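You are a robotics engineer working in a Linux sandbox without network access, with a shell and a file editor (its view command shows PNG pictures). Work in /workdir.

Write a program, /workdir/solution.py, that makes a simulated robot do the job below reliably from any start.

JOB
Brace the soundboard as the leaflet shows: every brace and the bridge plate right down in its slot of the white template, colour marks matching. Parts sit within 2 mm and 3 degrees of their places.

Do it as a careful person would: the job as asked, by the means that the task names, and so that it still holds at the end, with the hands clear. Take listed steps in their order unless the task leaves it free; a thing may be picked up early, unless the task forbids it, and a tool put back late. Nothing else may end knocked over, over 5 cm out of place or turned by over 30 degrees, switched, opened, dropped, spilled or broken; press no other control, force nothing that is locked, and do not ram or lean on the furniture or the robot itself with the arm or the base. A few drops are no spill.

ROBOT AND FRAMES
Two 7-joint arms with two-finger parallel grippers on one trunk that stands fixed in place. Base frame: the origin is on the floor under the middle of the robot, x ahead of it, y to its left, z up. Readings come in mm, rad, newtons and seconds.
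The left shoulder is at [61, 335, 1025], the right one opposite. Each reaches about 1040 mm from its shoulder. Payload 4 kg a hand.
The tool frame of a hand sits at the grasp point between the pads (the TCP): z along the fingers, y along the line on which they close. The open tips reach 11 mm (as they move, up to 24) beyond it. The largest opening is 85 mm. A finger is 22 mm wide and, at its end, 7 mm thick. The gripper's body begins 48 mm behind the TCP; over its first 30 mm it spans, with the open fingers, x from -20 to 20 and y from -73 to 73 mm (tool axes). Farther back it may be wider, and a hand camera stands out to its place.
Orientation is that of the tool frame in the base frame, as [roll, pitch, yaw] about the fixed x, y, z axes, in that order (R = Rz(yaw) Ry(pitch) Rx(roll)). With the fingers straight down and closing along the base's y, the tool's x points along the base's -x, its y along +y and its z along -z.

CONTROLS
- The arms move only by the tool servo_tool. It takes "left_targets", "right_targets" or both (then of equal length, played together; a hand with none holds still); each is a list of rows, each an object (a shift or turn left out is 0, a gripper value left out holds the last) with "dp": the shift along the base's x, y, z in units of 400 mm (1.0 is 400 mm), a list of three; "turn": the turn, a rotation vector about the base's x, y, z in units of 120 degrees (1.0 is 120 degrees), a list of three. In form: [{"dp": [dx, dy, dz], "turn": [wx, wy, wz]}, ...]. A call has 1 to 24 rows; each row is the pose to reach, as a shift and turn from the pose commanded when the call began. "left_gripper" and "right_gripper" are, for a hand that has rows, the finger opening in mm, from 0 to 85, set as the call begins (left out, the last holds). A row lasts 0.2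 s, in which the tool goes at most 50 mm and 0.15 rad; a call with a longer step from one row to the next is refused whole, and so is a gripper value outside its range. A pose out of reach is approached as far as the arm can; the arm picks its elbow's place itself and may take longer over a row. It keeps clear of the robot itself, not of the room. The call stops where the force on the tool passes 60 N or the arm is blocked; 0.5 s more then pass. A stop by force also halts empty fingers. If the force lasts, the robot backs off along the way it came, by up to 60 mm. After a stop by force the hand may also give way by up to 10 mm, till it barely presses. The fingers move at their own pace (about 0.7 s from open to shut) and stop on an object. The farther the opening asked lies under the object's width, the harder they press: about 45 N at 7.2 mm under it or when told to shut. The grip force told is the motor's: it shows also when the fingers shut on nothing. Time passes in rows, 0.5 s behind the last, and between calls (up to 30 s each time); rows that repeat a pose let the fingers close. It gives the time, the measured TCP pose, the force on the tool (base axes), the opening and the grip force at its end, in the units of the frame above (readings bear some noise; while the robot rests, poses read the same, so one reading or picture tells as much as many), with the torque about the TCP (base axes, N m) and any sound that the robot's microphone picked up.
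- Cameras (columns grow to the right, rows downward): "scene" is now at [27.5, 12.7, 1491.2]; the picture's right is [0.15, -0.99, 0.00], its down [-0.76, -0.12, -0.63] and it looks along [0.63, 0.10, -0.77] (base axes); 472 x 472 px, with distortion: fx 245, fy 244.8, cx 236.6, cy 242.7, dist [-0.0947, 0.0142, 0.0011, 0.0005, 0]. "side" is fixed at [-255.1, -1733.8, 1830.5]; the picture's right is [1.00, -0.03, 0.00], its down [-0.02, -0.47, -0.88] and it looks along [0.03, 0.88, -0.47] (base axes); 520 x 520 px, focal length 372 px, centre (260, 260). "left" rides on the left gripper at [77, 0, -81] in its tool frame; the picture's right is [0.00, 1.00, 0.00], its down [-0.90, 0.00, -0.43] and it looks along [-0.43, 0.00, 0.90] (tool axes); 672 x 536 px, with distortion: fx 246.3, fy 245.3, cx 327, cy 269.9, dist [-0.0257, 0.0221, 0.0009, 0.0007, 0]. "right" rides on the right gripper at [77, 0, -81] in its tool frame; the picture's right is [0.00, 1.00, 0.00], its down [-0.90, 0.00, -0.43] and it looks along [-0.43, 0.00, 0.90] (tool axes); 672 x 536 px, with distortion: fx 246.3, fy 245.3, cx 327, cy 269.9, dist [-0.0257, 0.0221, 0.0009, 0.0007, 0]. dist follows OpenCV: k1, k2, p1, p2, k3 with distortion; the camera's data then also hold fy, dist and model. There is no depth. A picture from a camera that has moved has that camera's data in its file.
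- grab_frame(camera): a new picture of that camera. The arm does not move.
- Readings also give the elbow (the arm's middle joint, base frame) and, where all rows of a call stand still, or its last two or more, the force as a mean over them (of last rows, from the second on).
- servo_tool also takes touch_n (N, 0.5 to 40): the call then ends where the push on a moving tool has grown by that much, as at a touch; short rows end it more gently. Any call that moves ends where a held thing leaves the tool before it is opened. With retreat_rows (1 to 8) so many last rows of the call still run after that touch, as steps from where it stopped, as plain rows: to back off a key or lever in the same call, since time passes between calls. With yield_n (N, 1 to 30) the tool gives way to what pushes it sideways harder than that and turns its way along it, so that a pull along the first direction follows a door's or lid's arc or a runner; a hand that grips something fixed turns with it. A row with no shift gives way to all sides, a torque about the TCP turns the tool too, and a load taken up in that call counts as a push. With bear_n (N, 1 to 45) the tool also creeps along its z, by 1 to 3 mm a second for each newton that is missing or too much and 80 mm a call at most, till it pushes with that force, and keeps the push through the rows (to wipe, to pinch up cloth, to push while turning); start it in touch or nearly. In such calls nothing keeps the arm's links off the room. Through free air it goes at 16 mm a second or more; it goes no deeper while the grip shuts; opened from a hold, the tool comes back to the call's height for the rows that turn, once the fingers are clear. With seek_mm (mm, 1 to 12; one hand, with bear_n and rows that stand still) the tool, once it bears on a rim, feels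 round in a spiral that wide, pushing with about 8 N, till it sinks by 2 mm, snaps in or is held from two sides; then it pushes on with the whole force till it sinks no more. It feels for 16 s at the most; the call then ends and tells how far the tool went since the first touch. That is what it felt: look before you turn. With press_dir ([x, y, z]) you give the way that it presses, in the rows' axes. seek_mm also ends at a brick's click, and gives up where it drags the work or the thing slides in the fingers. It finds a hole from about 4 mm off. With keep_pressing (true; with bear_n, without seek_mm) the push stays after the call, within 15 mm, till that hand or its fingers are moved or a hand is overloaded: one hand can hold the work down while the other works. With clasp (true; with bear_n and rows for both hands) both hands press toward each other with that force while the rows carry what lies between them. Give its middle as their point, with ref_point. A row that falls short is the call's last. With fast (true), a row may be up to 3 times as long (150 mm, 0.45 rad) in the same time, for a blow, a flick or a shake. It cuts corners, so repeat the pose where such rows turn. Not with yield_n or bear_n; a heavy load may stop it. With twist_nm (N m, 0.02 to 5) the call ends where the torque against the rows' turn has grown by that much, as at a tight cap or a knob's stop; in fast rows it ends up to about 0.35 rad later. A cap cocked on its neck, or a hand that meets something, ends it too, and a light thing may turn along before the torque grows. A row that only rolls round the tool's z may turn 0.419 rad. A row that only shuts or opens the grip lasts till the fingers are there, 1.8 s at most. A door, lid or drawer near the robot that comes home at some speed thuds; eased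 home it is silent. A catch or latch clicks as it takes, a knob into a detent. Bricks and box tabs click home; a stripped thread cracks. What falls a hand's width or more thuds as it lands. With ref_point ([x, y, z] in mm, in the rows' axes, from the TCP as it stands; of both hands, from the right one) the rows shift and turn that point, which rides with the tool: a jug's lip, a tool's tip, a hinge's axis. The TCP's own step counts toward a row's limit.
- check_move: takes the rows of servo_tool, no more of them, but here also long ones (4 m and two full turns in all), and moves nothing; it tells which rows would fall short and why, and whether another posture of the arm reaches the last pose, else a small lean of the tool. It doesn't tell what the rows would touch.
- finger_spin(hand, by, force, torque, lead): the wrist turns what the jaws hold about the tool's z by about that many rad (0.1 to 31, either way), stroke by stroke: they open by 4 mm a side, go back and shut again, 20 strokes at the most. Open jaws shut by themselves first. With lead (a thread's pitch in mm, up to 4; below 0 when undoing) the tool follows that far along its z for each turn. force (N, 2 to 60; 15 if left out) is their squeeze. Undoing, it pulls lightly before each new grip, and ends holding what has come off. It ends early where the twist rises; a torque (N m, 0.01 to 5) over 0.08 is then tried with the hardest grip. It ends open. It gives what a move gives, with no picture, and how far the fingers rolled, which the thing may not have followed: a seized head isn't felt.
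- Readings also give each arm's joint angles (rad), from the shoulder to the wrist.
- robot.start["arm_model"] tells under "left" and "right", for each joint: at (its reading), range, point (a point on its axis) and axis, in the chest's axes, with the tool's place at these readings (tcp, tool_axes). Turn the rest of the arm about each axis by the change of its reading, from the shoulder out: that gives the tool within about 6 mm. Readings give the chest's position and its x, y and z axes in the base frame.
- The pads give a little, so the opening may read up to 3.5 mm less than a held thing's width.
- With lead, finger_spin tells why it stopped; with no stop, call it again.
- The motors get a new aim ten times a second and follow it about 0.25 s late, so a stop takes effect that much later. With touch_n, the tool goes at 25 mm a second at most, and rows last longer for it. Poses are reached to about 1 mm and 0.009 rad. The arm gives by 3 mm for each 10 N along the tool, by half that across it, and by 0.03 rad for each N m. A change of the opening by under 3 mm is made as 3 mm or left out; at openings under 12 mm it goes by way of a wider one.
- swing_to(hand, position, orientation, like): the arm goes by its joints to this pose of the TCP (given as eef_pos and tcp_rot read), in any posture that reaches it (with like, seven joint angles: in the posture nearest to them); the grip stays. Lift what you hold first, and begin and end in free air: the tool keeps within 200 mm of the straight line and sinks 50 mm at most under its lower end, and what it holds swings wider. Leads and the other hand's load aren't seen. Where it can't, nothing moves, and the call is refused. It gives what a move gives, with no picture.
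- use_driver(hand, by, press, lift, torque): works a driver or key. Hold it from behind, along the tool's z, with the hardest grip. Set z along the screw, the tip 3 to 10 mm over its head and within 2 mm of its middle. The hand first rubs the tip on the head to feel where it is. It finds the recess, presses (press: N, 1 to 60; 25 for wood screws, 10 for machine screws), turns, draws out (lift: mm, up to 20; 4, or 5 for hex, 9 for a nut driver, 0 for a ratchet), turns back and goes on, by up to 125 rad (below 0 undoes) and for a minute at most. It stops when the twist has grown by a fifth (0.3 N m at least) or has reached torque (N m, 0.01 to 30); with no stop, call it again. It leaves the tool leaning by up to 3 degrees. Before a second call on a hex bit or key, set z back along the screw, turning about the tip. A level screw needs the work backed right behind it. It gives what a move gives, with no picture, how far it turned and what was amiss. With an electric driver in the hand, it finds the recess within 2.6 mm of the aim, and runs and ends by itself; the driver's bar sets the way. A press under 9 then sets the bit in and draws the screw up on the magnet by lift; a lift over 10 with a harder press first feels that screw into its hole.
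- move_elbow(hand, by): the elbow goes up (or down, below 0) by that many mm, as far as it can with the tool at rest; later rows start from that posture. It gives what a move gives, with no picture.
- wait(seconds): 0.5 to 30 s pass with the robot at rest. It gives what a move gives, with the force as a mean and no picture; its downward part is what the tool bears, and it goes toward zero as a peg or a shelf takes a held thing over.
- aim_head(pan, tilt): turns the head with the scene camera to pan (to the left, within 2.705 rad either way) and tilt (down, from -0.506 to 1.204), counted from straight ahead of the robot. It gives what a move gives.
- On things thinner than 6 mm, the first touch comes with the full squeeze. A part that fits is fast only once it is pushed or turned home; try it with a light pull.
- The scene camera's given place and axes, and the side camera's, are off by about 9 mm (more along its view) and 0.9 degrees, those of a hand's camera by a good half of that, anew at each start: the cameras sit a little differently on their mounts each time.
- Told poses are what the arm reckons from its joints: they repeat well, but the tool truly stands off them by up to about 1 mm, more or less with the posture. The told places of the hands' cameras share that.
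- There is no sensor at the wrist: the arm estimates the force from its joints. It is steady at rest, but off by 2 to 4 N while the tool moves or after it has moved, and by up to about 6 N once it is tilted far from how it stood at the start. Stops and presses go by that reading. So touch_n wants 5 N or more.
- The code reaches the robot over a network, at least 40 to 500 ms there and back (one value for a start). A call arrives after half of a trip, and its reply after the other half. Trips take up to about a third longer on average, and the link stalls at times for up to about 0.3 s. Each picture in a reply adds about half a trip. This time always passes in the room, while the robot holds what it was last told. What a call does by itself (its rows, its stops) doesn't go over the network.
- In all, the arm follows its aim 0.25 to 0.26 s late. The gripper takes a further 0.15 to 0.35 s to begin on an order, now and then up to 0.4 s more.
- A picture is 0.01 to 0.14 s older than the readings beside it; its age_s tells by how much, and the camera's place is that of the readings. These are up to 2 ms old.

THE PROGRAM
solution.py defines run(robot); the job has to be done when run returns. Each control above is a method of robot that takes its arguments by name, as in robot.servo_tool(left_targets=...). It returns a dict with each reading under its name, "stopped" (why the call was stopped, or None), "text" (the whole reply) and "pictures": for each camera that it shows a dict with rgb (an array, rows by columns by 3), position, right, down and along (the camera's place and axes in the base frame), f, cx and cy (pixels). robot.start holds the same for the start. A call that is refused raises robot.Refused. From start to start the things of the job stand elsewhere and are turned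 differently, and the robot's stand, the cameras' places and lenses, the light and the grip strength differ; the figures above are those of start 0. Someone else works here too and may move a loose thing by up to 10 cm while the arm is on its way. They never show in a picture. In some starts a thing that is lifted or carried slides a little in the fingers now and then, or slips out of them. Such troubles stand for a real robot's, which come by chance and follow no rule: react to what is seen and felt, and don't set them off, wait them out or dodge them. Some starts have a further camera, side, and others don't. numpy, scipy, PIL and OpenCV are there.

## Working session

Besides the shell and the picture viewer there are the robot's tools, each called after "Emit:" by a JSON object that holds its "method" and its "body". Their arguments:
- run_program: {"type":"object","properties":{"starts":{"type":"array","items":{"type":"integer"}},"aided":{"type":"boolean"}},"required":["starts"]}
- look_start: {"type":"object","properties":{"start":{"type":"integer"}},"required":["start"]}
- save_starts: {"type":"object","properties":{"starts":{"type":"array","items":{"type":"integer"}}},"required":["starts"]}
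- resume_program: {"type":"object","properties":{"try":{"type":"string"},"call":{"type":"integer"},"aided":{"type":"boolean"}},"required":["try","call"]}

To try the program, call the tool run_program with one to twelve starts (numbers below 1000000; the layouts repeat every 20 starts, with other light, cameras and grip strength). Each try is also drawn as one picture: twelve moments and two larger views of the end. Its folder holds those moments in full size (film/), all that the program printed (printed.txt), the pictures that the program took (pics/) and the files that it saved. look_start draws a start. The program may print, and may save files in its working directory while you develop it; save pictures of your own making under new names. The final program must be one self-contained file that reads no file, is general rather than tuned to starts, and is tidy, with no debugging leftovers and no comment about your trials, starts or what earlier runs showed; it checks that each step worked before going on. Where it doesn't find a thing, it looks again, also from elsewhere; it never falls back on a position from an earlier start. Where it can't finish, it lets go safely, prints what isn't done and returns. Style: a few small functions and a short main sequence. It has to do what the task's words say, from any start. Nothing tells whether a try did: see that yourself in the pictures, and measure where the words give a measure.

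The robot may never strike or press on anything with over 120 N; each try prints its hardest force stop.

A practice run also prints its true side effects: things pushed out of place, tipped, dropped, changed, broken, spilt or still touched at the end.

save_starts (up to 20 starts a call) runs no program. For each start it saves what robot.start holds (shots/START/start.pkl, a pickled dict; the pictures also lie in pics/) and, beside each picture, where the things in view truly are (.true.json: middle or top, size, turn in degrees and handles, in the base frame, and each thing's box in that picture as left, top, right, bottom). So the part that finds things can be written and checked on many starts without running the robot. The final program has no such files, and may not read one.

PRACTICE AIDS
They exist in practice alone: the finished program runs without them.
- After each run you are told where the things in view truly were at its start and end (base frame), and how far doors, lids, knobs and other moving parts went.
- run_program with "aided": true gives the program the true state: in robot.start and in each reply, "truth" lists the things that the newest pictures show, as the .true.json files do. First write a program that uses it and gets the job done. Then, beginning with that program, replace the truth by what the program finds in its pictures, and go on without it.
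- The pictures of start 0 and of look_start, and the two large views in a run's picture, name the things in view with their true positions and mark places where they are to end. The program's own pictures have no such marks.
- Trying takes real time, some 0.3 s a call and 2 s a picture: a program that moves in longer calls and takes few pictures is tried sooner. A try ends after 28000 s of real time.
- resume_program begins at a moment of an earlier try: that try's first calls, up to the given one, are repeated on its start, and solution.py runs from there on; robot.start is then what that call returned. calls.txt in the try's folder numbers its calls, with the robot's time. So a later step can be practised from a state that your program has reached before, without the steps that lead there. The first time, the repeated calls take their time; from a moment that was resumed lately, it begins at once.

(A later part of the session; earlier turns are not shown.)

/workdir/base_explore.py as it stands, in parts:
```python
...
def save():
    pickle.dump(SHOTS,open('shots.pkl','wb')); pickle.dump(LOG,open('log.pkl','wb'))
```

```bash
cd /workdir; cat > v/lg.py <<'E'
import pickle,numpy as np
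from scipy.spatial.transform import Rotation as Rot
L=pickle.load(open('runs/004_start7/log.pkl','rb'))
np.set_printoptions(precision=2,suppress=True,linewidth=200)
prev={}
for i,(h,dp,w,g,kw,d) in enumerate(L):
    p=np.array(d[h+'_eef_pos']); R=Rot.from_euler('xyz',d[h+'_tcp_rot'])
    if h in prev and (i<12 or 38<i<80):
        print(i,dp,w[2].round(4),g,'err',p-prev[h][0]-dp,(R*prev[h][1].inv()*Rot.from_rotvec(w).inv()).as_rotvec()*1000,d[h+'_finger_gap'],d[h+'_contact_force'],d['clock'])
    prev[h]=p,R
E
python3 v/lg.py
```

```text
2 [42.1 -0.5 -0.1] 0.0004 None err [ 0.1 -1.  -0.8] [-0.59  0.   -0.41] 85.2 [0.4, -3.3, -3.5] 4.4
3 [ -95.1 -109.  -114.2] 0.0004 None err [-0.3  0.2  1.4] [ 1.59 -4.   -0.4 ] 85.2 [-0.2, -2.6, -3.4] 6.1
4 [130.3  -0.2  -1.4] 0.0004 None err [ 0.  -0.4 -1.4] [3.59 9.   1.58] 85.2 [-0.3, -1.6, -4.7] 7.4
5 [ 10.  110.4   1.4] -0.0016 None err [0.6 0.8 0.2] [-7.59 -3.01  1.58] 85.2 [0.3, -0.6, -2.4] 8.7
6 [-140.6   -0.8   -0.2] -0.0016 None err [-0.1 -0.1  1.1] [ 5.59 -2.    1.6 ] 85.2 [0.9, 0.5, -1.5] 10.3
7 [  0.1 110.1  -1.1] -0.0016 None err [-1.   0.  -0.5] [-1.58  2.01 -8.59] 85.2 [-1.5, -1.6, -0.9] 11.9
8 [131.    0.    0.5] 0.0086 None err [0.4 0.9 0. ] [1.59 3.   3.59] 85.2 [-1.6, -1.1, 0.4] 13.5
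9 [ 0.  0. 60.] 0.0 None err [-0.9 -1.4 -0.5] [ 4.03 -7.99  0.  ] 85.2 [2.7, -0.4, -2.3] 14.8
10 [ -84.5 -159.5   55.5] -1.5744 None err [1.2 0.4 0.7] [ 3.01  4.59 -3.79] 85.2 [-0.4, -2.0, -2.5] 17.9
11 [ -71.2  -85.4 -115.7] 0.0038 None err [-0.1  0.1 -0.7] [ 2.   -1.59  0.2 ] 85.2 [0.4, -1.6, -2.1] 19.4
39 [-0.4 -0.1 -0.8] 0.0 None err [ 0.6 -1.2 -0.1] [ 3.48  1.99 -6.6 ] 85.2 [-0.1, -3.3, -1.5] 67.1
40 [ -0.6   1.2 -19.9] 0.0062 None err [-0.7  1.2 -0.6] [-8.59 -4.02  3.58] 85.2 [-0.8, -0.7, -1.1] 68.5
41 [0. 0. 0.] 0.0 60 err [-0.1  0.4  0. ] [4.99 2.02 0.01] 60.4 [-0.7, -1.6, -1.4] 70.7
42 [0. 0. 0.] 0.0 40 err [0. 0. 0.] [0. 0. 0.] 40.4 [-0.7, -1.6, -1.5] 72.8
43 [0. 0. 0.] 0.0 30 err [0. 0. 0.] [0. 0. 0.] 30.0 [-0.7, -1.6, -1.5] 74.7
44 [0. 0. 0.] 0.0 20 err [0. 0. 0.] [0. 0. 0.] 20.0 [-0.8, -1.6, -1.4] 76.7
45 [0. 0. 0.] 0.0 12 err [0. 0. 0.] [0. 0. 0.] 12.0 [-0.7, -1.6, -1.4] 78.8
46 [0. 0. 0.] 0.0 6 err [0. 0. 0.] [0. 0. 0.] 6.4 [-0.8, -1.6, -1.5] 81.1
47 [0. 0. 0.] 0.0 0 err [0. 0. 0.] [0. 0. 0.] 0.0 [-0.7, -1.6, -1.5] 83.2
48 [0. 0. 0.] 0.0 85 err [0. 0. 0.] [0. 0. 0.] 85.2 [-0.7, -1.6, -1.5] 85.7
49 [0.1 0.1 0. ] 0.0003 None err [-0.1 -0.1  0. ] [ 0.   0.  -0.3] 85.2 [-0.7, -1.6, -1.6] 86.5
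50 [0.1 0.1 0. ] 0.0003 None err [-0.1 -0.1  0. ] [ 0.   0.  -0.3] 85.2 [-0.8, -1.6, -1.6] 87.2
51 [0.2 0.2 0. ] 0.0006 None err [-0.2 -0.2  0. ] [ 0.   0.  -0.6] 85.2 [-0.7, -1.6, -1.6] 88.0
52 [0.2 0.2 0. ] 0.0006 None err [ 0.6 -0.4  0. ] [ 0.   0.  -0.6] 85.2 [-0.7, -1.4, -1.8] 88.8
53 [-0.2 -0.2  0. ] -0.0006 None err [0.1 0.2 0. ] [0.  0.  0.6] 85.2 [-0.7, -1.3, -1.8] 89.6
54 [-0.2 -0.2  0. ] -0.0006 None err [-0.9  0.5  0. ] [0.  0.  0.6] 85.2 [-0.4, -0.9, -1.8] 90.3
55 [0.5 0.5 0. ] 0.0015 None err [ 0.6 -0.7  0.1] [ 0.   0.  -1.5] 85.2 [-0.8, -1.0, -1.8] 91.1
56 [-0.5 -0.5  0. ] -0.0015 None err [0.4 0.5 0. ] [0.  0.  1.5] 85.2 [-0.8, -1.0, -1.8] 91.9
57 [1. 1. 0.] 0.003 None err [-0.9  0.   0.1] [ 0.  0. -3.] 85.2 [-0.9, -0.8, -2.0] 92.7
58 [-1. -1.  0.] -0.003 None err [ 0.6 -0.1 -0.3] [0. 0. 3.] 85.2 [-1.3, -1.0, -2.3] 93.4
59 [2. 2. 0.] 0.006 None err [-0.6  0.2  0.5] [-0.01  1.    3.  ] 85.2 [-0.2, -0.6, -2.0] 94.2
60 [-2. -2.  0.] -0.006 None err [ 0.2 -0.4 -0.9] [ 0.01 -1.   -3.  ] 85.2 [-0.3, -0.5, -1.8] 95.0
61 [0.1 0.1 0. ] 0.0003 None err [ 0.2 -0.   0.3] [ 0.   0.  -0.3] 85.2 [-0.1, -0.4, -1.7] 96.5
62 [0.1 0.1 0. ] 0.0003 None err [-0.1 -0.1  0. ] [ 0.   0.  -0.3] 85.2 [-0.1, -0.4, -1.6] 98.1
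63 [0.2 0.2 0. ] 0.0006 None err [-0.2 -0.2  0. ] [ 0.   0.  -0.6] 85.2 [-0.1, -0.5, -1.7] 99.7
64 [0.2 0.2 0. ] 0.0006 None err [-0.2 -0.2  0. ] [ 0.   0.  -0.6] 85.2 [-0.1, -0.4, -1.7] 101.3
65 [-0.2 -0.2  0. ] -0.0006 None err [0.2 0.2 0. ] [0.  0.  0.6] 85.2 [-0.1, -0.5, -1.8] 102.8
66 [-0.2 -0.2  0. ] -0.0006 None err [0.2 0.2 0. ] [0.  0.  0.6] 85.2 [-0.1, -0.4, -1.7] 104.4
67 [0.5 0.5 0. ] 0.0015 None err [0.4 0.  0.4] [ 0.   0.  -1.5] 85.2 [0.9, -0.2, -1.5] 106.0
68 [-0.5 -0.5  0. ] -0.0015 None err [-0.6  0.6 -0.2] [0.  0.  1.5] 85.2 [1.0, 0.4, -1.7] 107.6
69 [1. 1. 0.] 0.003 None err [ 0.1 -0.1  0.1] [ 0.  0. -3.] 85.2 [1.7, -0.1, -1.4] 109.2
70 [-1. -1.  0.] -0.003 None err [ 0.  -0.1  0.1] [0. 0. 3.] 85.2 [1.1, 0.1, -1.2] 110.7
71 [2. 2. 0.] 0.006 None err [ 0.2  0.1 -0.3] [ 0. -0.  3.] 85.2 [1.4, -0.2, -1.2] 112.3
72 [-2. -2.  0.] -0.006 None err [ 0.2 -0.6  0.1] [-0.  0. -3.] 85.2 [1.6, 0.6, -0.6] 113.9
73 [ 0.  0. -8.] 0.0 None err [0.2 0.1 0.4] [0. 0. 0.] 85.2 [0.8, 0.6, -0.9] 115.7
74 [0. 0. 8.] 0.0 None err [-0.3  0.2 -0.6] [0. 0. 0.] 85.2 [0.4, 0.1, -0.8] 117.5
75 [ 0.  0. -8.] 0.0 None err [ 0.2 -0.1  0.1] [0. 0. 0.] 85.2 [0.6, -0.9, -0.6] 119.2
76 [0. 0. 8.] 0.0 None err [-0.7 -0.3 -0.1] [0. 0. 0.] 85.2 [0.8, -1.0, -2.0] 121.0
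77 [ 0.  0. -8.] 0.0 None err [ 0.5 -0.1  0.1] [0. 0. 0.] 85.2 [0.2, -1.6, -2.0] 123.2
78 [0. 0. 8.] 0.0 None err [0.2 0.7 0.7] [2.   0.01 0.  ] 85.2 [0.4, -1.9, -2.0] 125.4
79 [ 0.  0. -8.] 0.0 None err [-0.1 -0.1 -0.8] [-2.   -0.01 -0.  ] 85.2 [0.7, -0.9, -2.8] 127.5
```

```bash
cd /workdir; cat > v/cam.py <<'E'
import numpy as np, cv2, pickle
from scipy.spatial.transform import Rotation as Rot
def camR(pic): 
    M=np.array([pic['right'],pic['down'],pic['along']],float).T
    u,_,vt=np.linalg.svd(M); return u@vt
def proj(P,C,R,pic,K=None):
    q=(P-C)@R; x=q[...,0]/q[...,2]; y=q[...,1]/q[...,2]
    fx,fy,cx,cy,k1,k2,p1,p2=K if K is not None else (pic['f'],pic['fy'],pic['cx'],pic['cy'],*pic['dist'][:4])
    r2=x*x+y*y; s=1+k1*r2+k2*r2*r2
    return np.stack([fx*(x*s+2*p1*x*y+p2*(r2+2*x*x))+cx, fy*(y*s+p1*(r2+2*y*y)+2*p2*x*y)+cy],-1)
def ortho(pic,C,R,x0,x1,y0,y1,z,s,K=None):
    X,Y=np.meshgrid(np.arange(x1,x0,-1/s),np.arange(y1,y0,-1/s),indexing='ij')
    uv=proj(np.stack([X,Y,0*X+z],-1),C,R,pic,K).astype(np.float32)
    return cv2.remap(pic['rgb'],uv[...,0],uv[...,1],cv2.INTER_CUBIC),uv
E
cat > v/t1.py <<'E'
import sys; sys.path.insert(0,'v')
from cam import *
S=pickle.load(open('runs/004_start7/shots.pkl','rb'))
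np.set_printoptions(precision=3,suppress=True,linewidth=200)
for i in (0,1,2,8,15,22,30,len(S)-1,len(S)-2):
    s=S[i]; p=s['pic']; print(i,s['tag'],s['hand'],s['R'].T@(p['position']-s['p']),Rot.from_matrix(s['R'].T@camR(p)).as_euler('xyz',degrees=True),p['age_s'])
p=S[0]['pic']
o,_=ortho(p,p['position'],camR(p),552-170,552+170,-9-220,-9+220,765,3)
cv2.imwrite('v/a.png',o[...,::-1])
print([ (i,s['tag']) for i,s in enumerate(S) if s['tag']!='t'])
cv2.imwrite('v/b.png',cv2.resize(S[3]['pic']['rgb'][60:330,160:500,::-1],None,fx=4,fy=4,interpolation=cv2.INTER_NEAREST))
E
python3 v/t1.py
```

```text
0 t right [ 76.8    0.72 -81.9 ] [-25.571   0.03   89.995] 0.015
1 t right [ 76.573   0.399 -81.906] [-25.506  -0.004  90.017] 0.035
2 t right [ 76.934   0.813 -81.308] [-25.718  -0.057  90.   ] 0.02
8 t right [ 77.564   0.346 -81.745] [-25.48    0.006  90.041] 0.043
15 t right [ 77.315  -1.14  -81.382] [-25.5     0.06   90.018] 0.029
22 t right [ 76.275   0.021 -81.606] [-25.391  -0.014  90.122] 0.042
30 t right [ 77.112   0.508 -81.207] [-25.576   0.046  90.026] 0.016
56 red left [ 77.024  -0.44  -80.692] [-25.497   0.133  90.084] 0.035
55 tone left [ 77.144   0.716 -80.686] [-25.519  -0.074  90.026] 0.019
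[(32, 'g'), (33, 'g'), (34, 'g'), (35, 'g'), (36, 'g'), (37, 'g'), (38, 'g'), (39, 'blue'), (40, 'blue'), (41, 'blue'), (42, 'thick'), (43, 'thick'), (44, 'thick'), (45, 'plate'), (46, 'plate'), (47, 'plate'), (48, 'short'), (49, 'red'), (50, 'red'), (51, 'red'), (52, 'tone'), (53, 'tone'), (54, 'tone'), (55, 'tone'), (56, 'red')]
```

View /workdir/v/a.png

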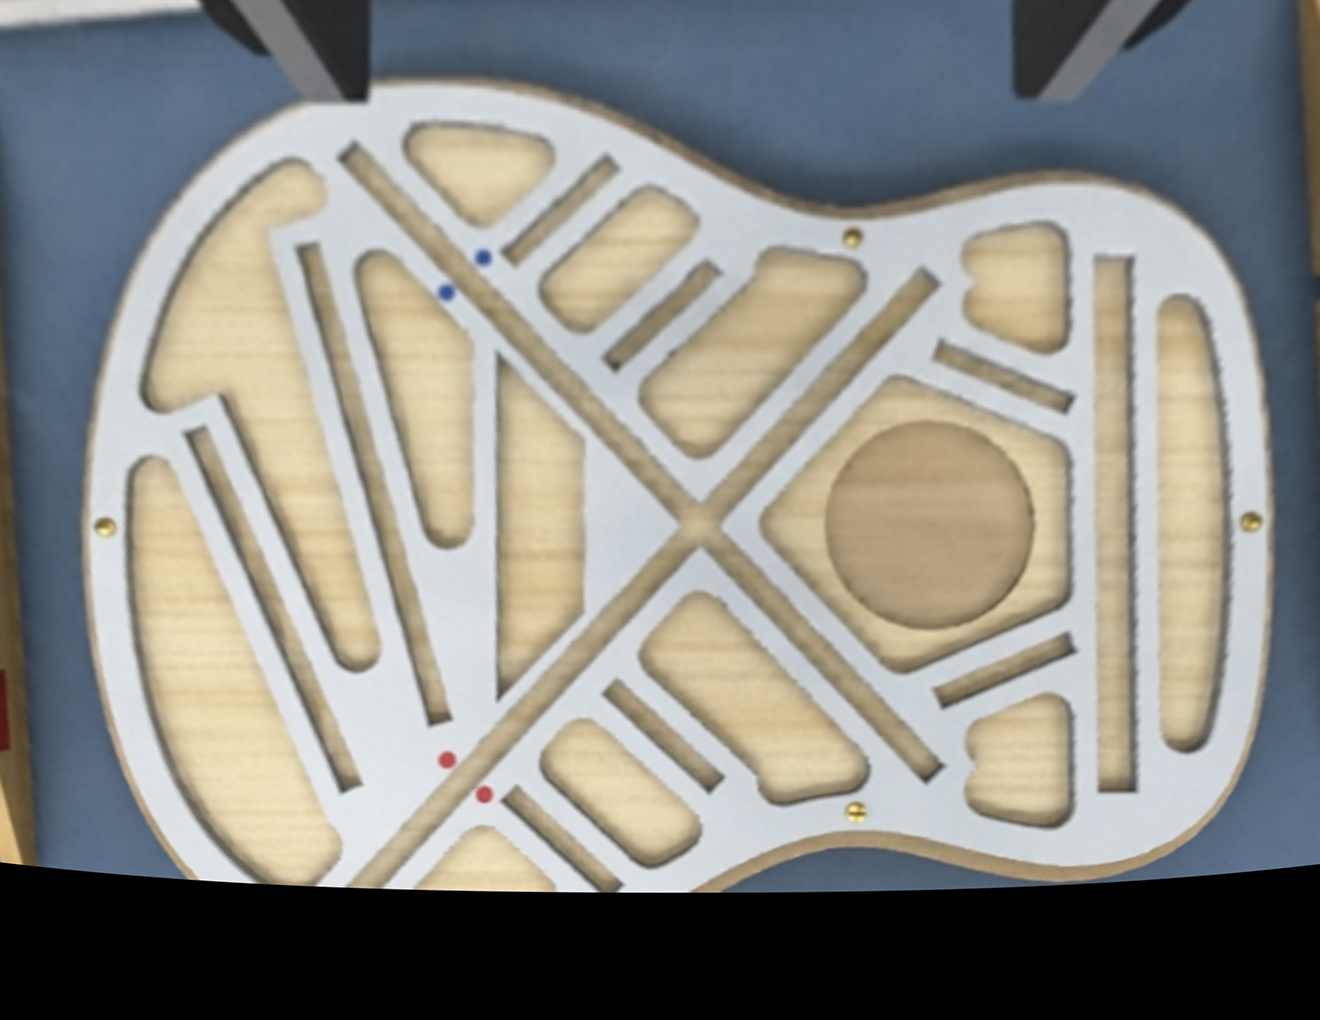

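View /workdir/v/b.png

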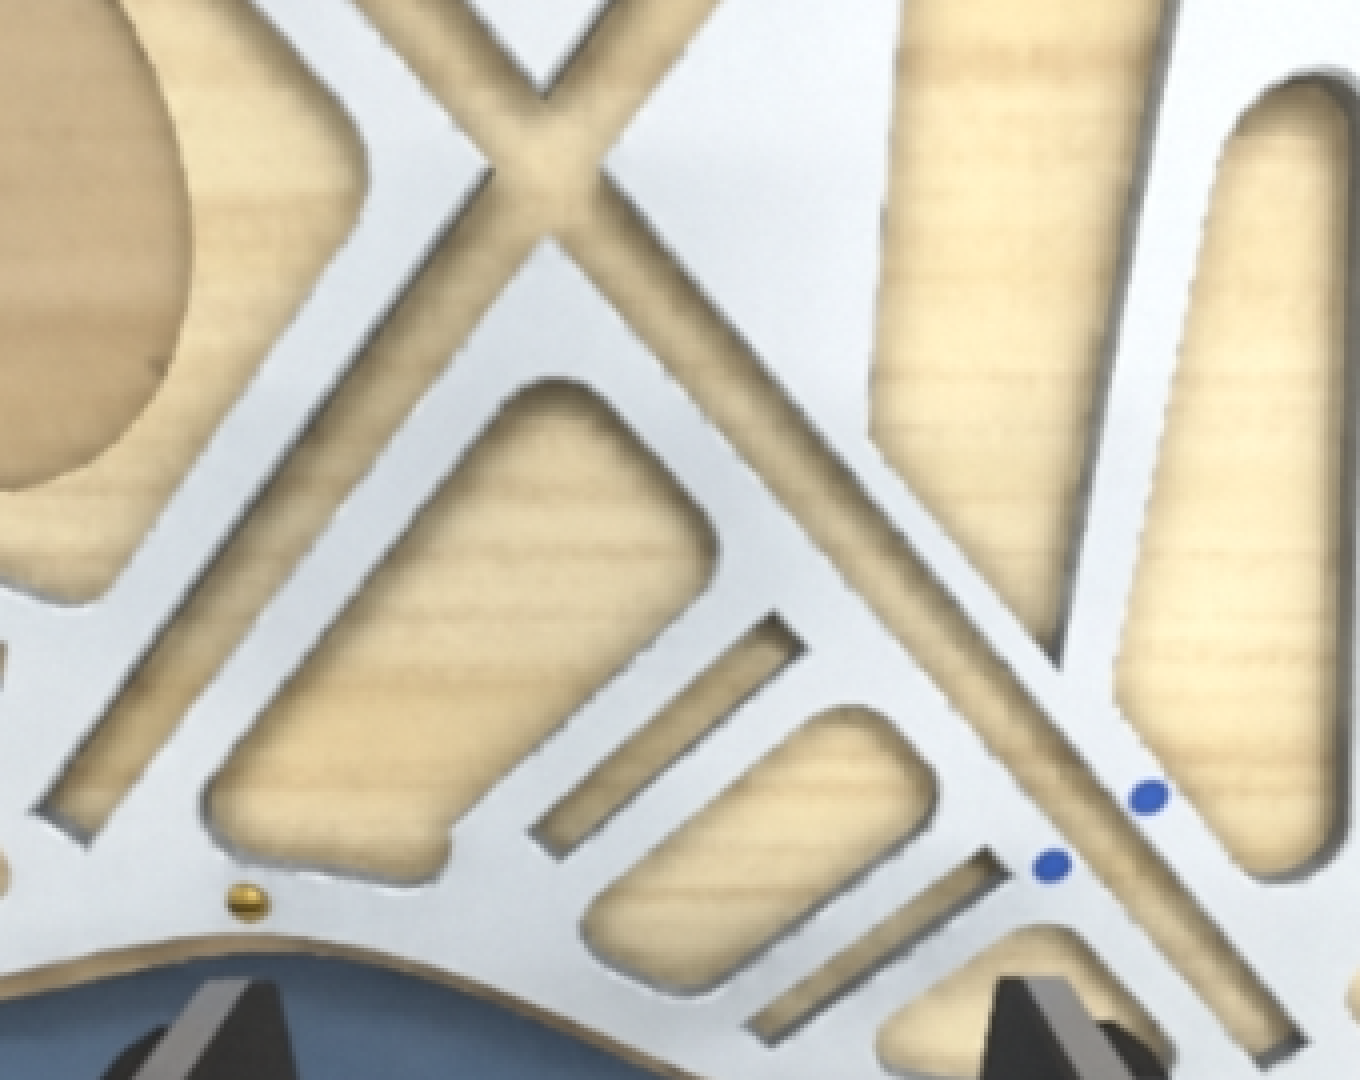

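```bash
cd /workdir; cat > v/t2.py <<'E'
import sys; sys.path.insert(0,'v')
from cam import *
S=pickle.load(open('runs/004_start7/shots.pkl','rb'))
np.set_printoptions(precision=2,suppress=True,linewidth=200)
for i in list(range(0,40,2))+[33,35]:
    s=S[i]; p=s['pic']; print(i,s['tag'],s['p'],s['R'].T@(p['position']-s['p']),p['position']-s['p']-s['R']@[77,0,-81],Rot.from_matrix(s['R'].T@camR(p)).as_euler('xyz',degrees=True),p['age_s'])
for k in range(0,20,3):
    st=pickle.load(open(f'shots/{k}/start.pkl','rb'))
    for h in ('left','right'):
        R=Rot.from_euler('xyz',st[h+'_tcp_rot']).as_matrix(); p=st['pictures'][h]
        print(k,h,R.T@(p['position']-st[h+'_eef_pos']),Rot.from_matrix(R.T@camR(p)).as_euler('xyz',degrees=True))
ims=[S[i]['pic']['rgb'][250:480,170:490,::-1] for i in (32,33,34,36,37,38)]
cv2.imwrite('v/a.png',cv2.resize(np.vstack([np.hstack(ims[:3]),np.hstack(ims[3:])]),None,fx=1.5,fy=1.5,interpolation=cv2.INTER_CUBIC))
E
python3 v/t2.py
```

```text
0 t [602.1 -10.  929.2] [ 76.8    0.72 -81.9 ] [0.2  0.72 0.9 ] [-25.57   0.03  90.  ] 0.015
2 t [ 637.  -119.4  813.6] [ 76.93   0.81 -81.31] [0.07 0.81 0.31] [-25.72  -0.06  90.  ] 0.02
4 t [506.9  -9.1 816.1] [ 76.64   0.38 -80.95] [ 0.36  0.38 -0.04] [-25.53  -0.02  90.08] 0.019
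6 t [637.4 101.9 815. ] [ 76.74   0.8  -80.67] [ 0.26  0.8  -0.33] [-25.59  -0.06  90.07] 0.019
8 t [ 481.9 -143.9  814.3] [ 77.56   0.35 -81.74] [0.34 0.56 0.75] [-25.48   0.01  90.04] 0.043
10 t [621.7 -33.7 815. ] [ 77.73  -0.29 -81.45] [-0.29  0.74  0.44] [-25.41   0.02  89.96] 0.038
12 t [482.7  76.4 813.7] [ 77.93  -0.07 -81.85] [-0.07  0.94  0.84] [-25.36   0.07  89.99] 0.043
14 t [502.1  -9.6 929.5] [ 76.58  -0.8  -81.62] [-0.42  0.8   0.62] [-25.41   0.06  90.02] 0.023
16 t [ 566.7 -118.5  815.2] [ 76.97  -0.38 -81.1 ] [-0.03  0.38  0.1 ] [-25.29  -0.    90.03] 0.025
18 t [436.2  -8.8 815.3] [ 77.1   -1.18 -81.8 ] [0.1  1.18 0.8 ] [-25.43  -0.01  90.05] 0.027
20 t [566.3 101.1 815.6] [ 77.49  -0.06 -81.09] [0.49 0.06 0.09] [-25.33   0.06  90.08] 0.018
22 t [482.2 -94.9 814.5] [ 76.28   0.02 -81.61] [-0.02  0.72  0.61] [-25.39  -0.01  90.12] 0.042
24 t [621.   15.6 815.7] [ 75.77   0.19 -81.27] [-0.19  1.23  0.26] [-25.65   0.    89.97] 0.02
26 t [481.8 126.6 814.3] [ 76.36   0.1  -81.45] [-0.1   0.64  0.45] [-25.56  -0.08  90.04] 0.021
28 t [510.9  -8.7 870.6] [ 76.45   0.65 -81.77] [0.26 0.65 0.91] [-25.53   0.    90.03] 0.042
30 t [552.4  -8.9 870.8] [ 77.11   0.51 -81.21] [-0.11  0.41  0.37] [-25.58   0.05  90.03] 0.016
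32 g [551.2  -7.4 849.4] [ 76.93   0.48 -81.66] [0.06 0.49 0.65] [-25.57   0.06  90.06] 0.015
34 g [551.2  -7.4 849.4] [ 76.93   0.48 -81.66] [0.06 0.49 0.65] [-25.56   0.06  90.05] 0.025
36 g [551.2  -7.4 849.4] [ 76.93   0.48 -81.66] [0.06 0.49 0.65] [-25.56   0.06  90.05] 0.047
38 g [551.2  -7.4 849.4] [ 76.93   0.48 -81.66] [0.06 0.49 0.65] [-25.56   0.06  90.05] 0.02
33 g [551.2  -7.4 849.4] [ 76.93   0.48 -81.66] [0.06 0.49 0.65] [-25.57   0.06  90.05] 0.037
35 g [551.2  -7.4 849.4] [ 76.93   0.48 -81.66] [0.06 0.49 0.65] [-25.56   0.06  90.05] 0.046
0 left [ 76.06  -0.43 -80.85] [-25.45   0.02  90.03]
0 right [ 77.9   -0.44 -81.6 ] [-25.5   -0.05  90.1 ]
3 left [ 76.6   0.7 -81. ] [-25.48  -0.04  89.9 ]
3 right [ 76.3   -0.42 -81.6 ] [-25.48  -0.06  89.89]
6 left [ 76.2   -0.58 -80.6 ] [-25.55   0.05  90.01]
6 right [ 77.54  -0.44 -81.46] [-25.44  -0.09  90.04]
9 left [ 76.72   0.81 -80.38] [-25.57   0.14  89.96]
9 right [ 76.1   -0.59 -81.6 ] [-25.59   0.05  89.99]
12 left [ 76.7   -1.27 -80.7 ] [-25.4   -0.02  89.88]
12 right [ 77.94   0.4  -81.56] [-25.42   0.04  89.96]
15 left [ 77.7    0.21 -80.4 ] [-25.51  -0.06  90.14]
15 right [ 75.24   0.53 -78.75] [-25.49  -0.05  90.13]
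18 left [ 77.4   -0.69 -81.  ] [-25.47  -0.11  90.07]
18 right [ 77.56   0.77 -81.74] [-25.5   -0.1   90.03]
```

View /workdir/v/a.png

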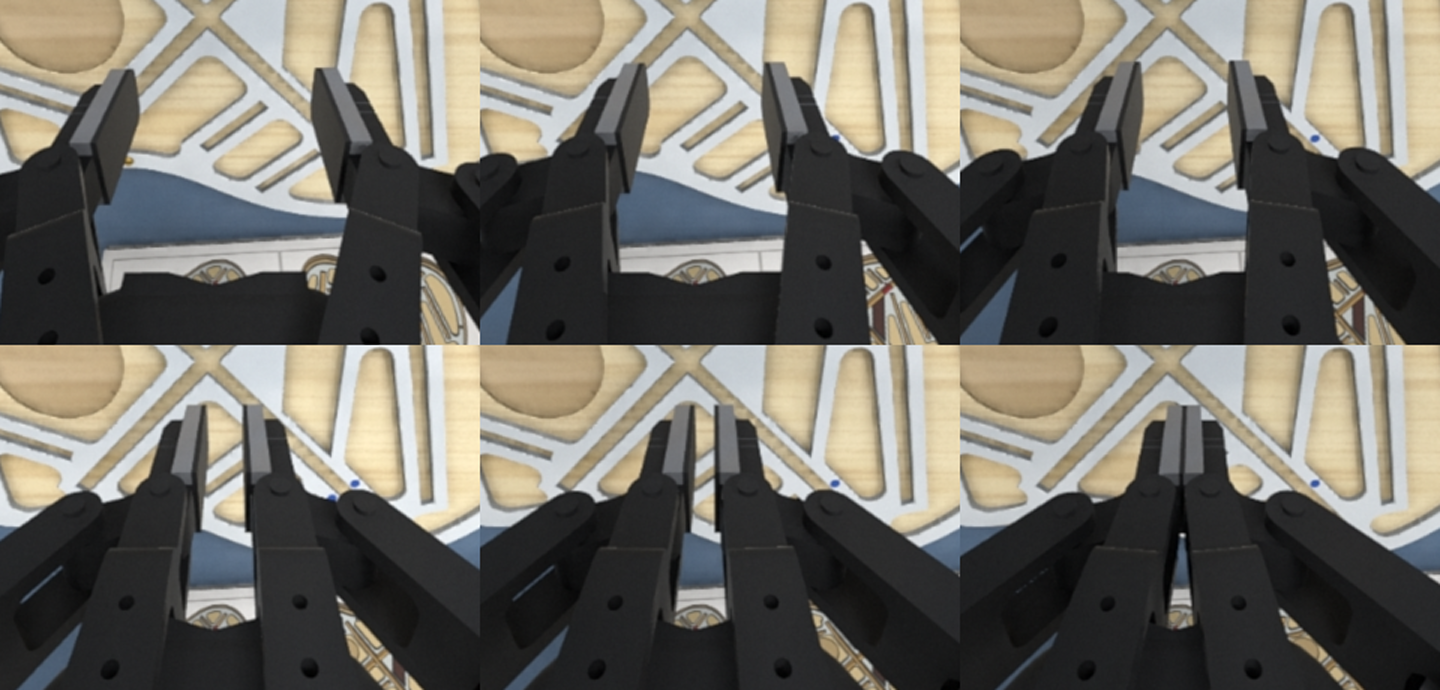

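```bash
cd /workdir; cat > v/model1.py <<'E'
import sys; sys.path.insert(0,'v')
from cam import *
from scipy.optimize import least_squares
from scipy import ndimage as ni
np.set_printoptions(precision=3,suppress=True,linewidth=200)
S=[s for s in pickle.load(open('runs/004_start7/shots.pkl','rb')) if s['tag']=='t']
FM=np.zeros((536,672),np.uint8)
med=np.max([s['pic']['rgb'].max(2) for s in S],0)
FM=ni.binary_dilation(ni.binary_opening(med<150,iterations=2),iterations=5)
def white(rgb):
    r=rgb.astype(np.float32); return (r[...,2]>170)&(r[...,2]>r[...,0]-5)&(r[...,0]>150)
def contours(mask,s,x1,y1,step=2.0):
    cs,_=cv2.findContours(mask.astype(np.uint8),cv2.RETR_LIST,cv2.CHAIN_APPROX_NONE); P=[];N=[]
    sm=cv2.GaussianBlur(mask.astype(np.float32),(0,0),s*0.8); gy,gx=np.gradient(sm)
    for c in cs:
        c=c[:,0]
        if len(c)<60*s: continue
        c=c[::int(step*s)]; n=np.stack([gy[c[:,1],c[:,0]],gx[c[:,1],c[:,0]]],1); n/=np.linalg.norm(n,axis=1)[:,None]+1e-9
        P.append(np.stack([x1-c[:,1]/s,y1-c[:,0]/s],1)+n*.5/s); N.append(n)
    return np.vstack(P),np.vstack(N)
def measure(pic,C,R,P,N,rad,K=None,occ=True):
    img=pic['rgb'][...,2].astype(np.float32)
    u=proj(P,C,R,pic,K); T=np.cross([0,0,1.],N); t=proj(P+T*.1,C,R,pic,K)-u; t/=np.linalg.norm(t,axis=1)[:,None]
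    m=np.stack([t[:,1],-t[:,0]],1); m*=np.sign(((proj(P+N*.1,C,R,pic,K)-u)*m).sum(1))[:,None]
    v=(P-C); v/=np.linalg.norm(v,axis=1)[:,None]
    ok=(u[:,0]>8)&(u[:,0]<664)&(u[:,1]>8)&(u[:,1]<528)&(v@R[:,2]>.45)
    ok[ok]=~FM[u[ok,1].astype(int),u[ok,0].astype(int)]
    if occ: ok&=(v*N).sum(1)>0.0
    i=np.where(ok)[0]; u=u[i]; m=m[i]; t=t[i]
    o=np.arange(-rad-1,rad+1.01,.25)
    prof=0
    for a in (-1,0,1):
        q=(u[:,None]+m[:,None]*o[None,:,None]+t[:,None]*a).astype(np.float32)
        prof=prof+cv2.remap(img,q[...,0],q[...,1],cv2.INTER_CUBIC)/3
    g=-ni.gaussian_filter1d(prof,3,axis=1,order=1)[:,3:-3]*4; o=o[3:-3]
    k=g[:,1:-1].argmax(1)+1; r=np.arange(len(k)); a,b,c=g[r,k-1],g[r,k],g[r,k+1]
    good=(b>6)&(b>=a)&(b>=c); d=o[k]+.25*.5*(a-c)/np.minimum(a-2*b+c,-1e-6)
    return i[good],(u+m*d[:,None])[good],m[good]
def pnp(pic,C,R,P,N,rads=(8,5,3,2,2),K=None):
    for rad in rads:
        i,u,m=measure(pic,C,R,P,N,rad,K,occ=rad<4)
        f=lambda x:((proj(P[i],C+x[:3],R@Rot.from_rotvec(x[3:]/200).as_matrix(),pic,K)-u)*m).sum(1)
        r=least_squares(f,np.zeros(6),loss='cauchy',f_scale=rad/6); x=r.x
        C=C+x[:3]; R=R@Rot.from_rotvec(x[3:]/200).as_matrix()
    return C,R,np.median(abs(r.fun)),len(i)
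if __name__=='__main__':
    p=S[0]['pic']; s=3; Z=765.
    o,uv=ortho(p,p['position'],camR(p),552-122,552+150,-9-220,-9+220,Z,s)
    P,N=contours(ni.binary_opening(white(o)),s,552+150,-9+220); k=(P[:,0]>552-119)&(P[:,0]<552+135); P=np.c_[P[k],np.full(k.sum(),Z)]; N=np.c_[N[k],np.zeros(k.sum())]
    poses=[]
    for sh in S:
        p=sh['pic']; C,R,e,n=pnp(p,np.array(p['position']),camR(p),P,N,(14,12,10,8,6,5,3,2,2)); poses.append((C,R))
        print(sh['R'].T@(C-p['position']),np.degrees(Rot.from_matrix(camR(p).T@R).as_rotvec()),round(e,2),n)
    pickle.dump((P,N,poses),open('v/m1.pkl','wb'))
E
python3 v/model1.py
```

```text
[-1.19  -0.107  1.092] [ 0.259  0.001 -0.001] 0.18 1559
[ 0.491  0.153 -1.033] [-0.349  0.118  0.079] 0.27 932
[ 1.689  1.192 -1.016] [-0.168  0.12  -0.074] 0.34 698
[ 2.015 -1.213 -0.283] [-0.084  0.196  0.036] 0.33 806
[ 0.39  -1.115 -1.455] [-0.211  0.075  0.124] 0.23 1111
[ 0.537 -2.327 -0.627] [-0.314 -0.016  0.186] 0.19 819
[ 2.34  -2.415 -0.012] [-0.202 -0.064  0.094] 0.28 666
[-6.094  1.373  2.092] [-0.983 -0.41  -0.177] 0.2 1260
[-6.225  0.686 -0.889] [-0.826 -0.094 -0.166] 0.24 647
[-4.95  -1.698 -0.251] [-0.912  0.097 -0.211] 0.26 649
[-7.817 -1.765  0.417] [-0.775 -0.125 -0.006] 0.28 896
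[-8.195  0.093 -0.691] [-0.713 -0.054  0.102] 0.27 847
[  0.014 -20.62   -0.426] [-0.155  2.903  0.482] 0.62 358
[ -4.963 -32.652 -22.136] [ 2.368  8.885 -0.755] 0.67 455
[-5.351  8.124  1.72 ] [-1.208  0.4    0.177] 0.21 1522
[ 28.157 -20.343  -9.65 ] [-8.868  8.65  -0.067] 0.87 247
[-8.388  6.55  -0.47 ] [-0.777  0.322  0.103] 0.28 910
[-8.294  8.394  8.914] [-1.172 -1.575 -0.416] 0.36 570
[-5.901  8.882 -0.494] [-1.097  0.351  0.197] 0.23 619
[-5.97  10.029 -0.017] [-1.103  0.376  0.363] 0.33 515
[-9.291  9.879  0.502] [-0.94   0.313  0.163] 0.31 996
[1.399 6.136 1.416] [-0.389  0.873  0.37 ] 0.17 1243
[ 0.771  6.636 -1.271] [-0.502  0.567  0.106] 0.31 834
[-0.105  8.528 -0.481] [-0.471  0.531  0.021] 0.39 884
[1.168 8.939 0.656] [-0.595  0.614  0.226] 0.23 883
[ 1.82   6.782 -1.336] [-0.413  0.486  0.173] 0.2 802
[ 3.455  7.435 -0.483] [-0.462  0.357  0.469] 0.4 614
[3.402 9.674 0.572] [-0.659  0.631  0.471] 0.33 733
[ 1.343 -1.074 -1.841] [-0.208  0.133  0.127] 0.22 1477
[-1.821 -0.425  0.99 ] [-0.018 -0.072  0.074] 0.18 1302
[-0.018 -1.793 -2.091] [-0.049  0.02   0.202] 0.18 1229
[-0.675 -0.49   1.526] [-0.097  0.121  0.079] 0.22 1310
```

```bash
cd /workdir; cat > v/model2.py <<'E'
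import sys; sys.path.insert(0,'v')
from model1 import *
P,N,poses=pickle.load(open('v/m1.pkl','rb'))
good=[i for i in range(len(S)) if i not in (12,13,15,17)]
def camof(sh,x,told=True):
    p=sh['pic']
    if told: R0=camR(p); C0=np.array(p['position'])
    else: R0=sh['R']@Rot.from_euler('xyz',[-25.5,0,90],degrees=True).as_matrix(); C0=sh['p']+sh['R']@[77,0,-81]
    return C0+R0@x[:3],R0@Rot.from_rotvec(x[3:6]/200).as_matrix()
def board(P,x):
    c=np.array([552,-9,765.]); return c+x[6:9]+(1+x[12]/200)*Rot.from_rotvec(x[9:12]/200).apply(P-c)
# mount from the single poses
def f(x,told=True):
    r=[]
    for i in good:
        C,R=camof(S[i],x,told); Cv,Rv=poses[i]; Q=P[::40]; k=np.linalg.norm(Q[:,:2]-(Cv+Rv[:,2]*60)[:2],axis=1)<110; Q=Q[k]
        r.append(((board(Q,x)-C)@R-(1+x[12]/200)*(Q-Cv)@Rv).ravel())
    return np.concatenate(r)
x=least_squares(f,np.zeros(13)).x; print(x)
P=board(P,x); N=Rot.from_rotvec(x[9:12]/200).apply(N); P[:,2]=P[:,2].mean(); N[:,2]=0; x[6:]=0
poses=[camof(s,x) for s in S]
def mosaic(s=6):
    acc=0;W=0
    for sh,(C,R) in zip(S,poses):
        o,uv=ortho(sh['pic'],C,R,552-170,552+170,-9-220,-9+220,P[0,2],s)
        X,Y=np.meshgrid(np.arange(552+170,552-170,-1/s),np.arange(-9+220,-9-220,-1/s),indexing='ij')
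        v=np.stack([X-C[0],Y-C[1],0*X+P[0,2]-C[2]],-1); d=np.linalg.norm(v,axis=-1)
        ok=cv2.remap((~FM).astype(np.float32),uv[...,0],uv[...,1],cv2.INTER_LINEAR)*((v@R[:,2])/d>.5)
        w=ok*(100/d)**3*(-v[...,2]/d)**6; acc=acc+o*w[...,None]; W=W+w
    return (acc/(W[...,None]+1e-12)).clip(0,255).astype(np.uint8)
for it in range(3):
    out=[pnp(sh['pic'],C,R,P,N,(4,3,2,2)) for sh,(C,R) in zip(S,poses)]; poses=[o[:2] for o in out]
    print(it,np.array([o[2] for o in out]))
    if it<2:
        m=mosaic(); P0=P[0,2]
        P,N=contours(ni.binary_opening(white(m),iterations=2),6,552+170,-9+220,1.5); P=np.c_[P,np.full(len(P),P0)]; N=np.c_[N,np.zeros(len(N))]
    for rep in range(3):
        obs=[[] for _ in P]
        for sh,(C,R) in zip(S,poses):
            i,u,mm=measure(sh['pic'],C,R,P,N,2.5); a=proj(P[i],C,R,sh['pic']); g=((proj(P[i]+N[i]*.1,C,R,sh['pic'])-a)*mm).sum(1)*10
            for j,dd,gg in zip(i,((u-a)*mm).sum(1)/g,g):
                if gg>1.1: obs[j].append(dd)
        P=P+N*np.array([np.median(o) if o else 0 for o in obs])[:,None]
        poses=[pnp(sh['pic'],C,R,P,N,(2,))[:2] for sh,(C,R) in zip(S,poses)]
good=range(len(S))
for told in (True,False):
    r=least_squares(f,np.zeros(13),args=(told,)); print(told,r.x,r.fun.std(),P[0,2])
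pickle.dump((P,N,poses),open('v/m2.pkl','wb')); m=mosaic(); np.save('v/mosaic.npy',m); cv2.imwrite('v/a.png',cv2.resize(m[...,::-1],None,fx=.5,fy=.5,interpolation=cv2.INTER_AREA))
E
time python3 v/model2.py
```

```text
[ 3.882  4.029 -2.892 -2.113  0.421  1.226  5.383  5.087  1.936  0.705 -1.616 -0.838  3.239]
0 [0.186 0.27  0.342 0.331 0.232 0.192 0.282 0.201 0.242 0.259 0.276 0.271 0.262 0.292 0.206 0.31  0.277 0.295 0.225 0.33  0.307 0.172 0.308 0.388 0.227 0.201 0.405 0.334 0.223 0.179 0.177 0.223]
1 [0.105 0.115 0.111 0.102 0.104 0.12  0.137 0.113 0.095 0.148 0.184 0.122 0.137 0.168 0.121 0.107 0.114 0.138 0.09  0.159 0.157 0.117 0.161 0.183 0.115 0.089 0.163 0.151 0.107 0.098 0.097 0.137]
2 [0.094 0.101 0.085 0.09  0.09  0.11  0.102 0.099 0.091 0.132 0.135 0.105 0.118 0.138 0.11  0.1   0.094 0.096 0.088 0.132 0.119 0.107 0.122 0.148 0.101 0.086 0.135 0.141 0.098 0.097 0.089 0.125]
True [ 3.888  4.186 -2.814 -1.897  0.404  1.236  0.116  0.064 -0.602  0.457 -0.443 -0.019  0.212] 0.2052042101642301 766.9417952729119
False [ 3.91   5.153 -4.597 -1.881  0.41   1.321 -0.137 -0.729  1.058  0.608 -0.416  0.014  0.138] 0.260332438425923 766.9417952729119/workdir/v/cam.py:13: RuntimeWarning: overflow encountered in cast
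  uv=proj(np.stack([X,Y,0*X+z],-1),C,R,pic,K).astype(np.float32)

real	0m59.170s
user	0m57.772s
sys	0m13.312s
```

View /workdir/v/a.png

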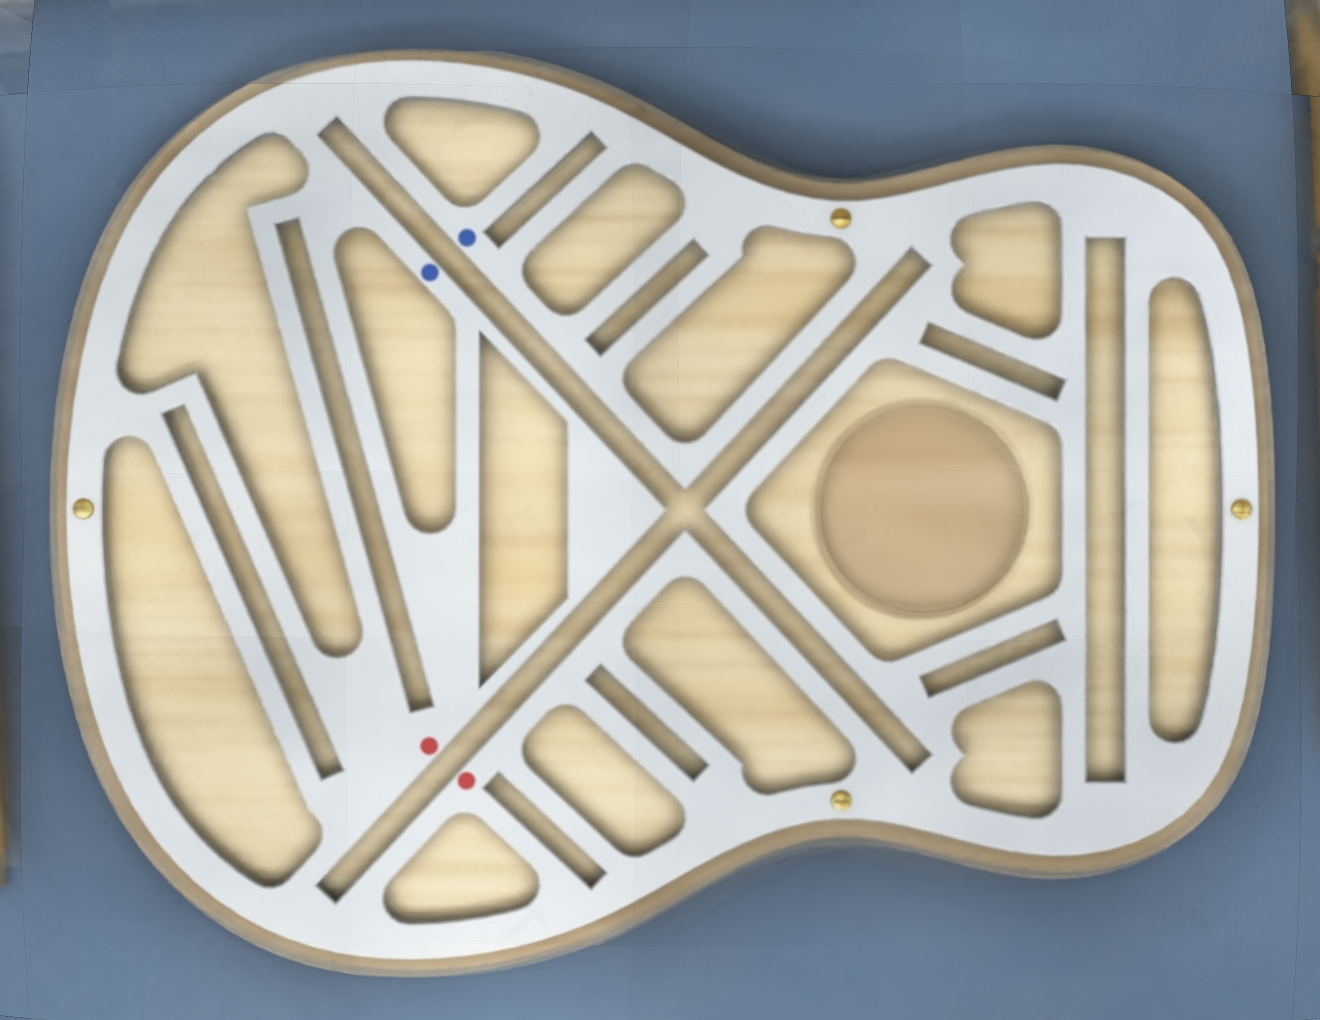

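```bash
cd /workdir; cat > v/model3.py <<'E'
import sys; sys.path.insert(0,'v')
from model1 import *
P,N,poses=pickle.load(open('v/m2.pkl','rb')); Z=P[0,2]
def px(c,r): return np.array([722-r/3,211-c/3,Z])
slots={'red':((327,893),(921,256),9),'blue':((327,126),(921,763),9),'thick':((1105,237),(1105,782),13),'long':((287,222),(422,709),8),'shortT':((173,409),(332,775),8),
's1':((491,240),(599,139),7),'s2':((593,347),(701,246),7),'s3':((925,332),(1061,390),7),'s4':((491,780),(599,881),7),'s5':((593,672),(701,773),7),'s6':((925,686),(1061,629),7)}
def edge(a,b,n,skip=None):
    L=np.linalg.norm(b-a); t=np.linspace(1.5/L,1-1.5/L,int(L*2)); Q=a+(b-a)*t[:,None]
    if skip is not None: Q=Q[np.linalg.norm(Q-skip,axis=1)>9]
    NN=np.tile(n,(len(Q),1)); out=[]
    for sh,(C,R) in zip(S,poses):
        i,u,mm=measure(sh['pic'],C,R,Q,NN,2.5); 
        if len(i)==0: continue
        p=proj(Q[i],C,R,sh['pic']); g=((proj(Q[i]+NN[i]*.1,C,R,sh['pic'])-p)*mm).sum(1)*10
        k=g>1.2; out.append(np.c_[((Q[i]-a)@(b-a))/L/L,((u-p)*mm).sum(1)/g][k])
    o=np.vstack(out); 
    x=least_squares(lambda x:x[0]*(1-o[:,0])+x[1]*o[:,0]-o[:,1],[0,0],loss='cauchy',f_scale=.1).x
    return x
res={}
for k,(a,b,w) in slots.items():
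    a=px(*a); b=px(*b)
    for it in range(2):
        d=(b-a)/np.linalg.norm(b-a); n=np.cross([0,0,1],d)
        e1=edge(a+n*w/2,b+n*w/2,-n,px(686,510)); e2=edge(a-n*w/2,b-n*w/2,n,px(686,510))
        e3=edge(a-n*w/2,a+n*w/2,d).mean(); e4=edge(b-n*w/2,b+n*w/2,-d).mean()
        a=a+n*(e2[0]-e1[0])/2+d*e3; b=b+n*(e2[1]-e1[1])/2-d*e4; w=w-e1.mean()-e2.mean()
    res[k]=a,b,w
A=np.array([res['red'][1]-res['red'][0],res['blue'][0]-res['blue'][1]]).T[:2]; t=np.linalg.solve(A,(res['blue'][0]-res['red'][0])[:2]); O=res['red'][0]+t[0]*(res['red'][1]-res['red'][0])
un=lambda v:v/np.linalg.norm(v)
ax=un(un(res['red'][1]-res['red'][0])+un(res['blue'][1]-res['blue'][0])); B=np.array([ax,np.cross([0,0,1],ax),[0,0,1]]).T
print(O,ax,t)
for k,(a,b,w) in res.items():
    d=(b-a)@B; print(k,(((a+b)/2-O)@B)[:2].round(2),round(np.degrees(np.arctan2(d[1],d[0])),2),round(np.linalg.norm(d),2),round(w,2))
pl=[px(479,331),px(568,420),px(568,599),px(479,689)]; cen=np.mean(pl,0)
for i in range(4):
    a,b=pl[i],pl[(i+1)%4]; n=un(np.cross([0,0,1],b-a)); n*=np.sign((cen-a)@n); e=edge(a+un(b-a)*2,b-un(b-a)*2,n); print('plate',((a+n*e[0]-O)@B)[:2],((b+n*e[1]-O)@B)[:2])
for c in ((466,237),(429,272),(429,746),(466,781),(83,509),(841,218),(841,800),(1241,509)): print(((px(*c)-O)@B)[:2])
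pickle.dump((O,B),open('v/m3.pkl','wb'))
E
time python3 v/model3.py; python3 -c "
import pickle,cv2,numpy as np
S=pickle.load(open('runs/004_start7/shots.pkl','rb'))
ims=[S[i]['pic']['rgb'][:360,:,::-1] for i in (40,41,43,47,48,50,53,56)]
cv2.imwrite('v/a.png',np.vstack([np.hstack(ims[i:i+2]) for i in range(0,8,2)]))"
```

```text
Traceback (most recent call last):
  File "/workdir/v/model3.py", line 24, in <module>
    e1=edge(a+n*w/2,b+n*w/2,-n,px(686,510)); e2=edge(a-n*w/2,b-n*w/2,n,px(686,510))
  File "/workdir/v/model3.py", line 12, in edge
    i,u,mm=measure(sh['pic'],C,R,Q,NN,2.5);
           ~~~~~~~^^^^^^^^^^^^^^^^^^^^^^^^
  File "/workdir/v/model1.py", line 34, in measure
    prof=prof+cv2.remap(img,q[...,0],q[...,1],cv2.INTER_CUBIC)/3
              ~~~~~~~~~^^^^^^^^^^^^^^^^^^^^^^^^^^^^^^^^^^^^^^^
cv2.error: OpenCV(4.12.0) /io/opencv/modules/imgproc/src/imgwarp.cpp:1703: error: (-215:Assertion failed) !_map1.empty() in function 'remap'


real	0m0.578s
user	0m0.699s
sys	0m0.069s
```

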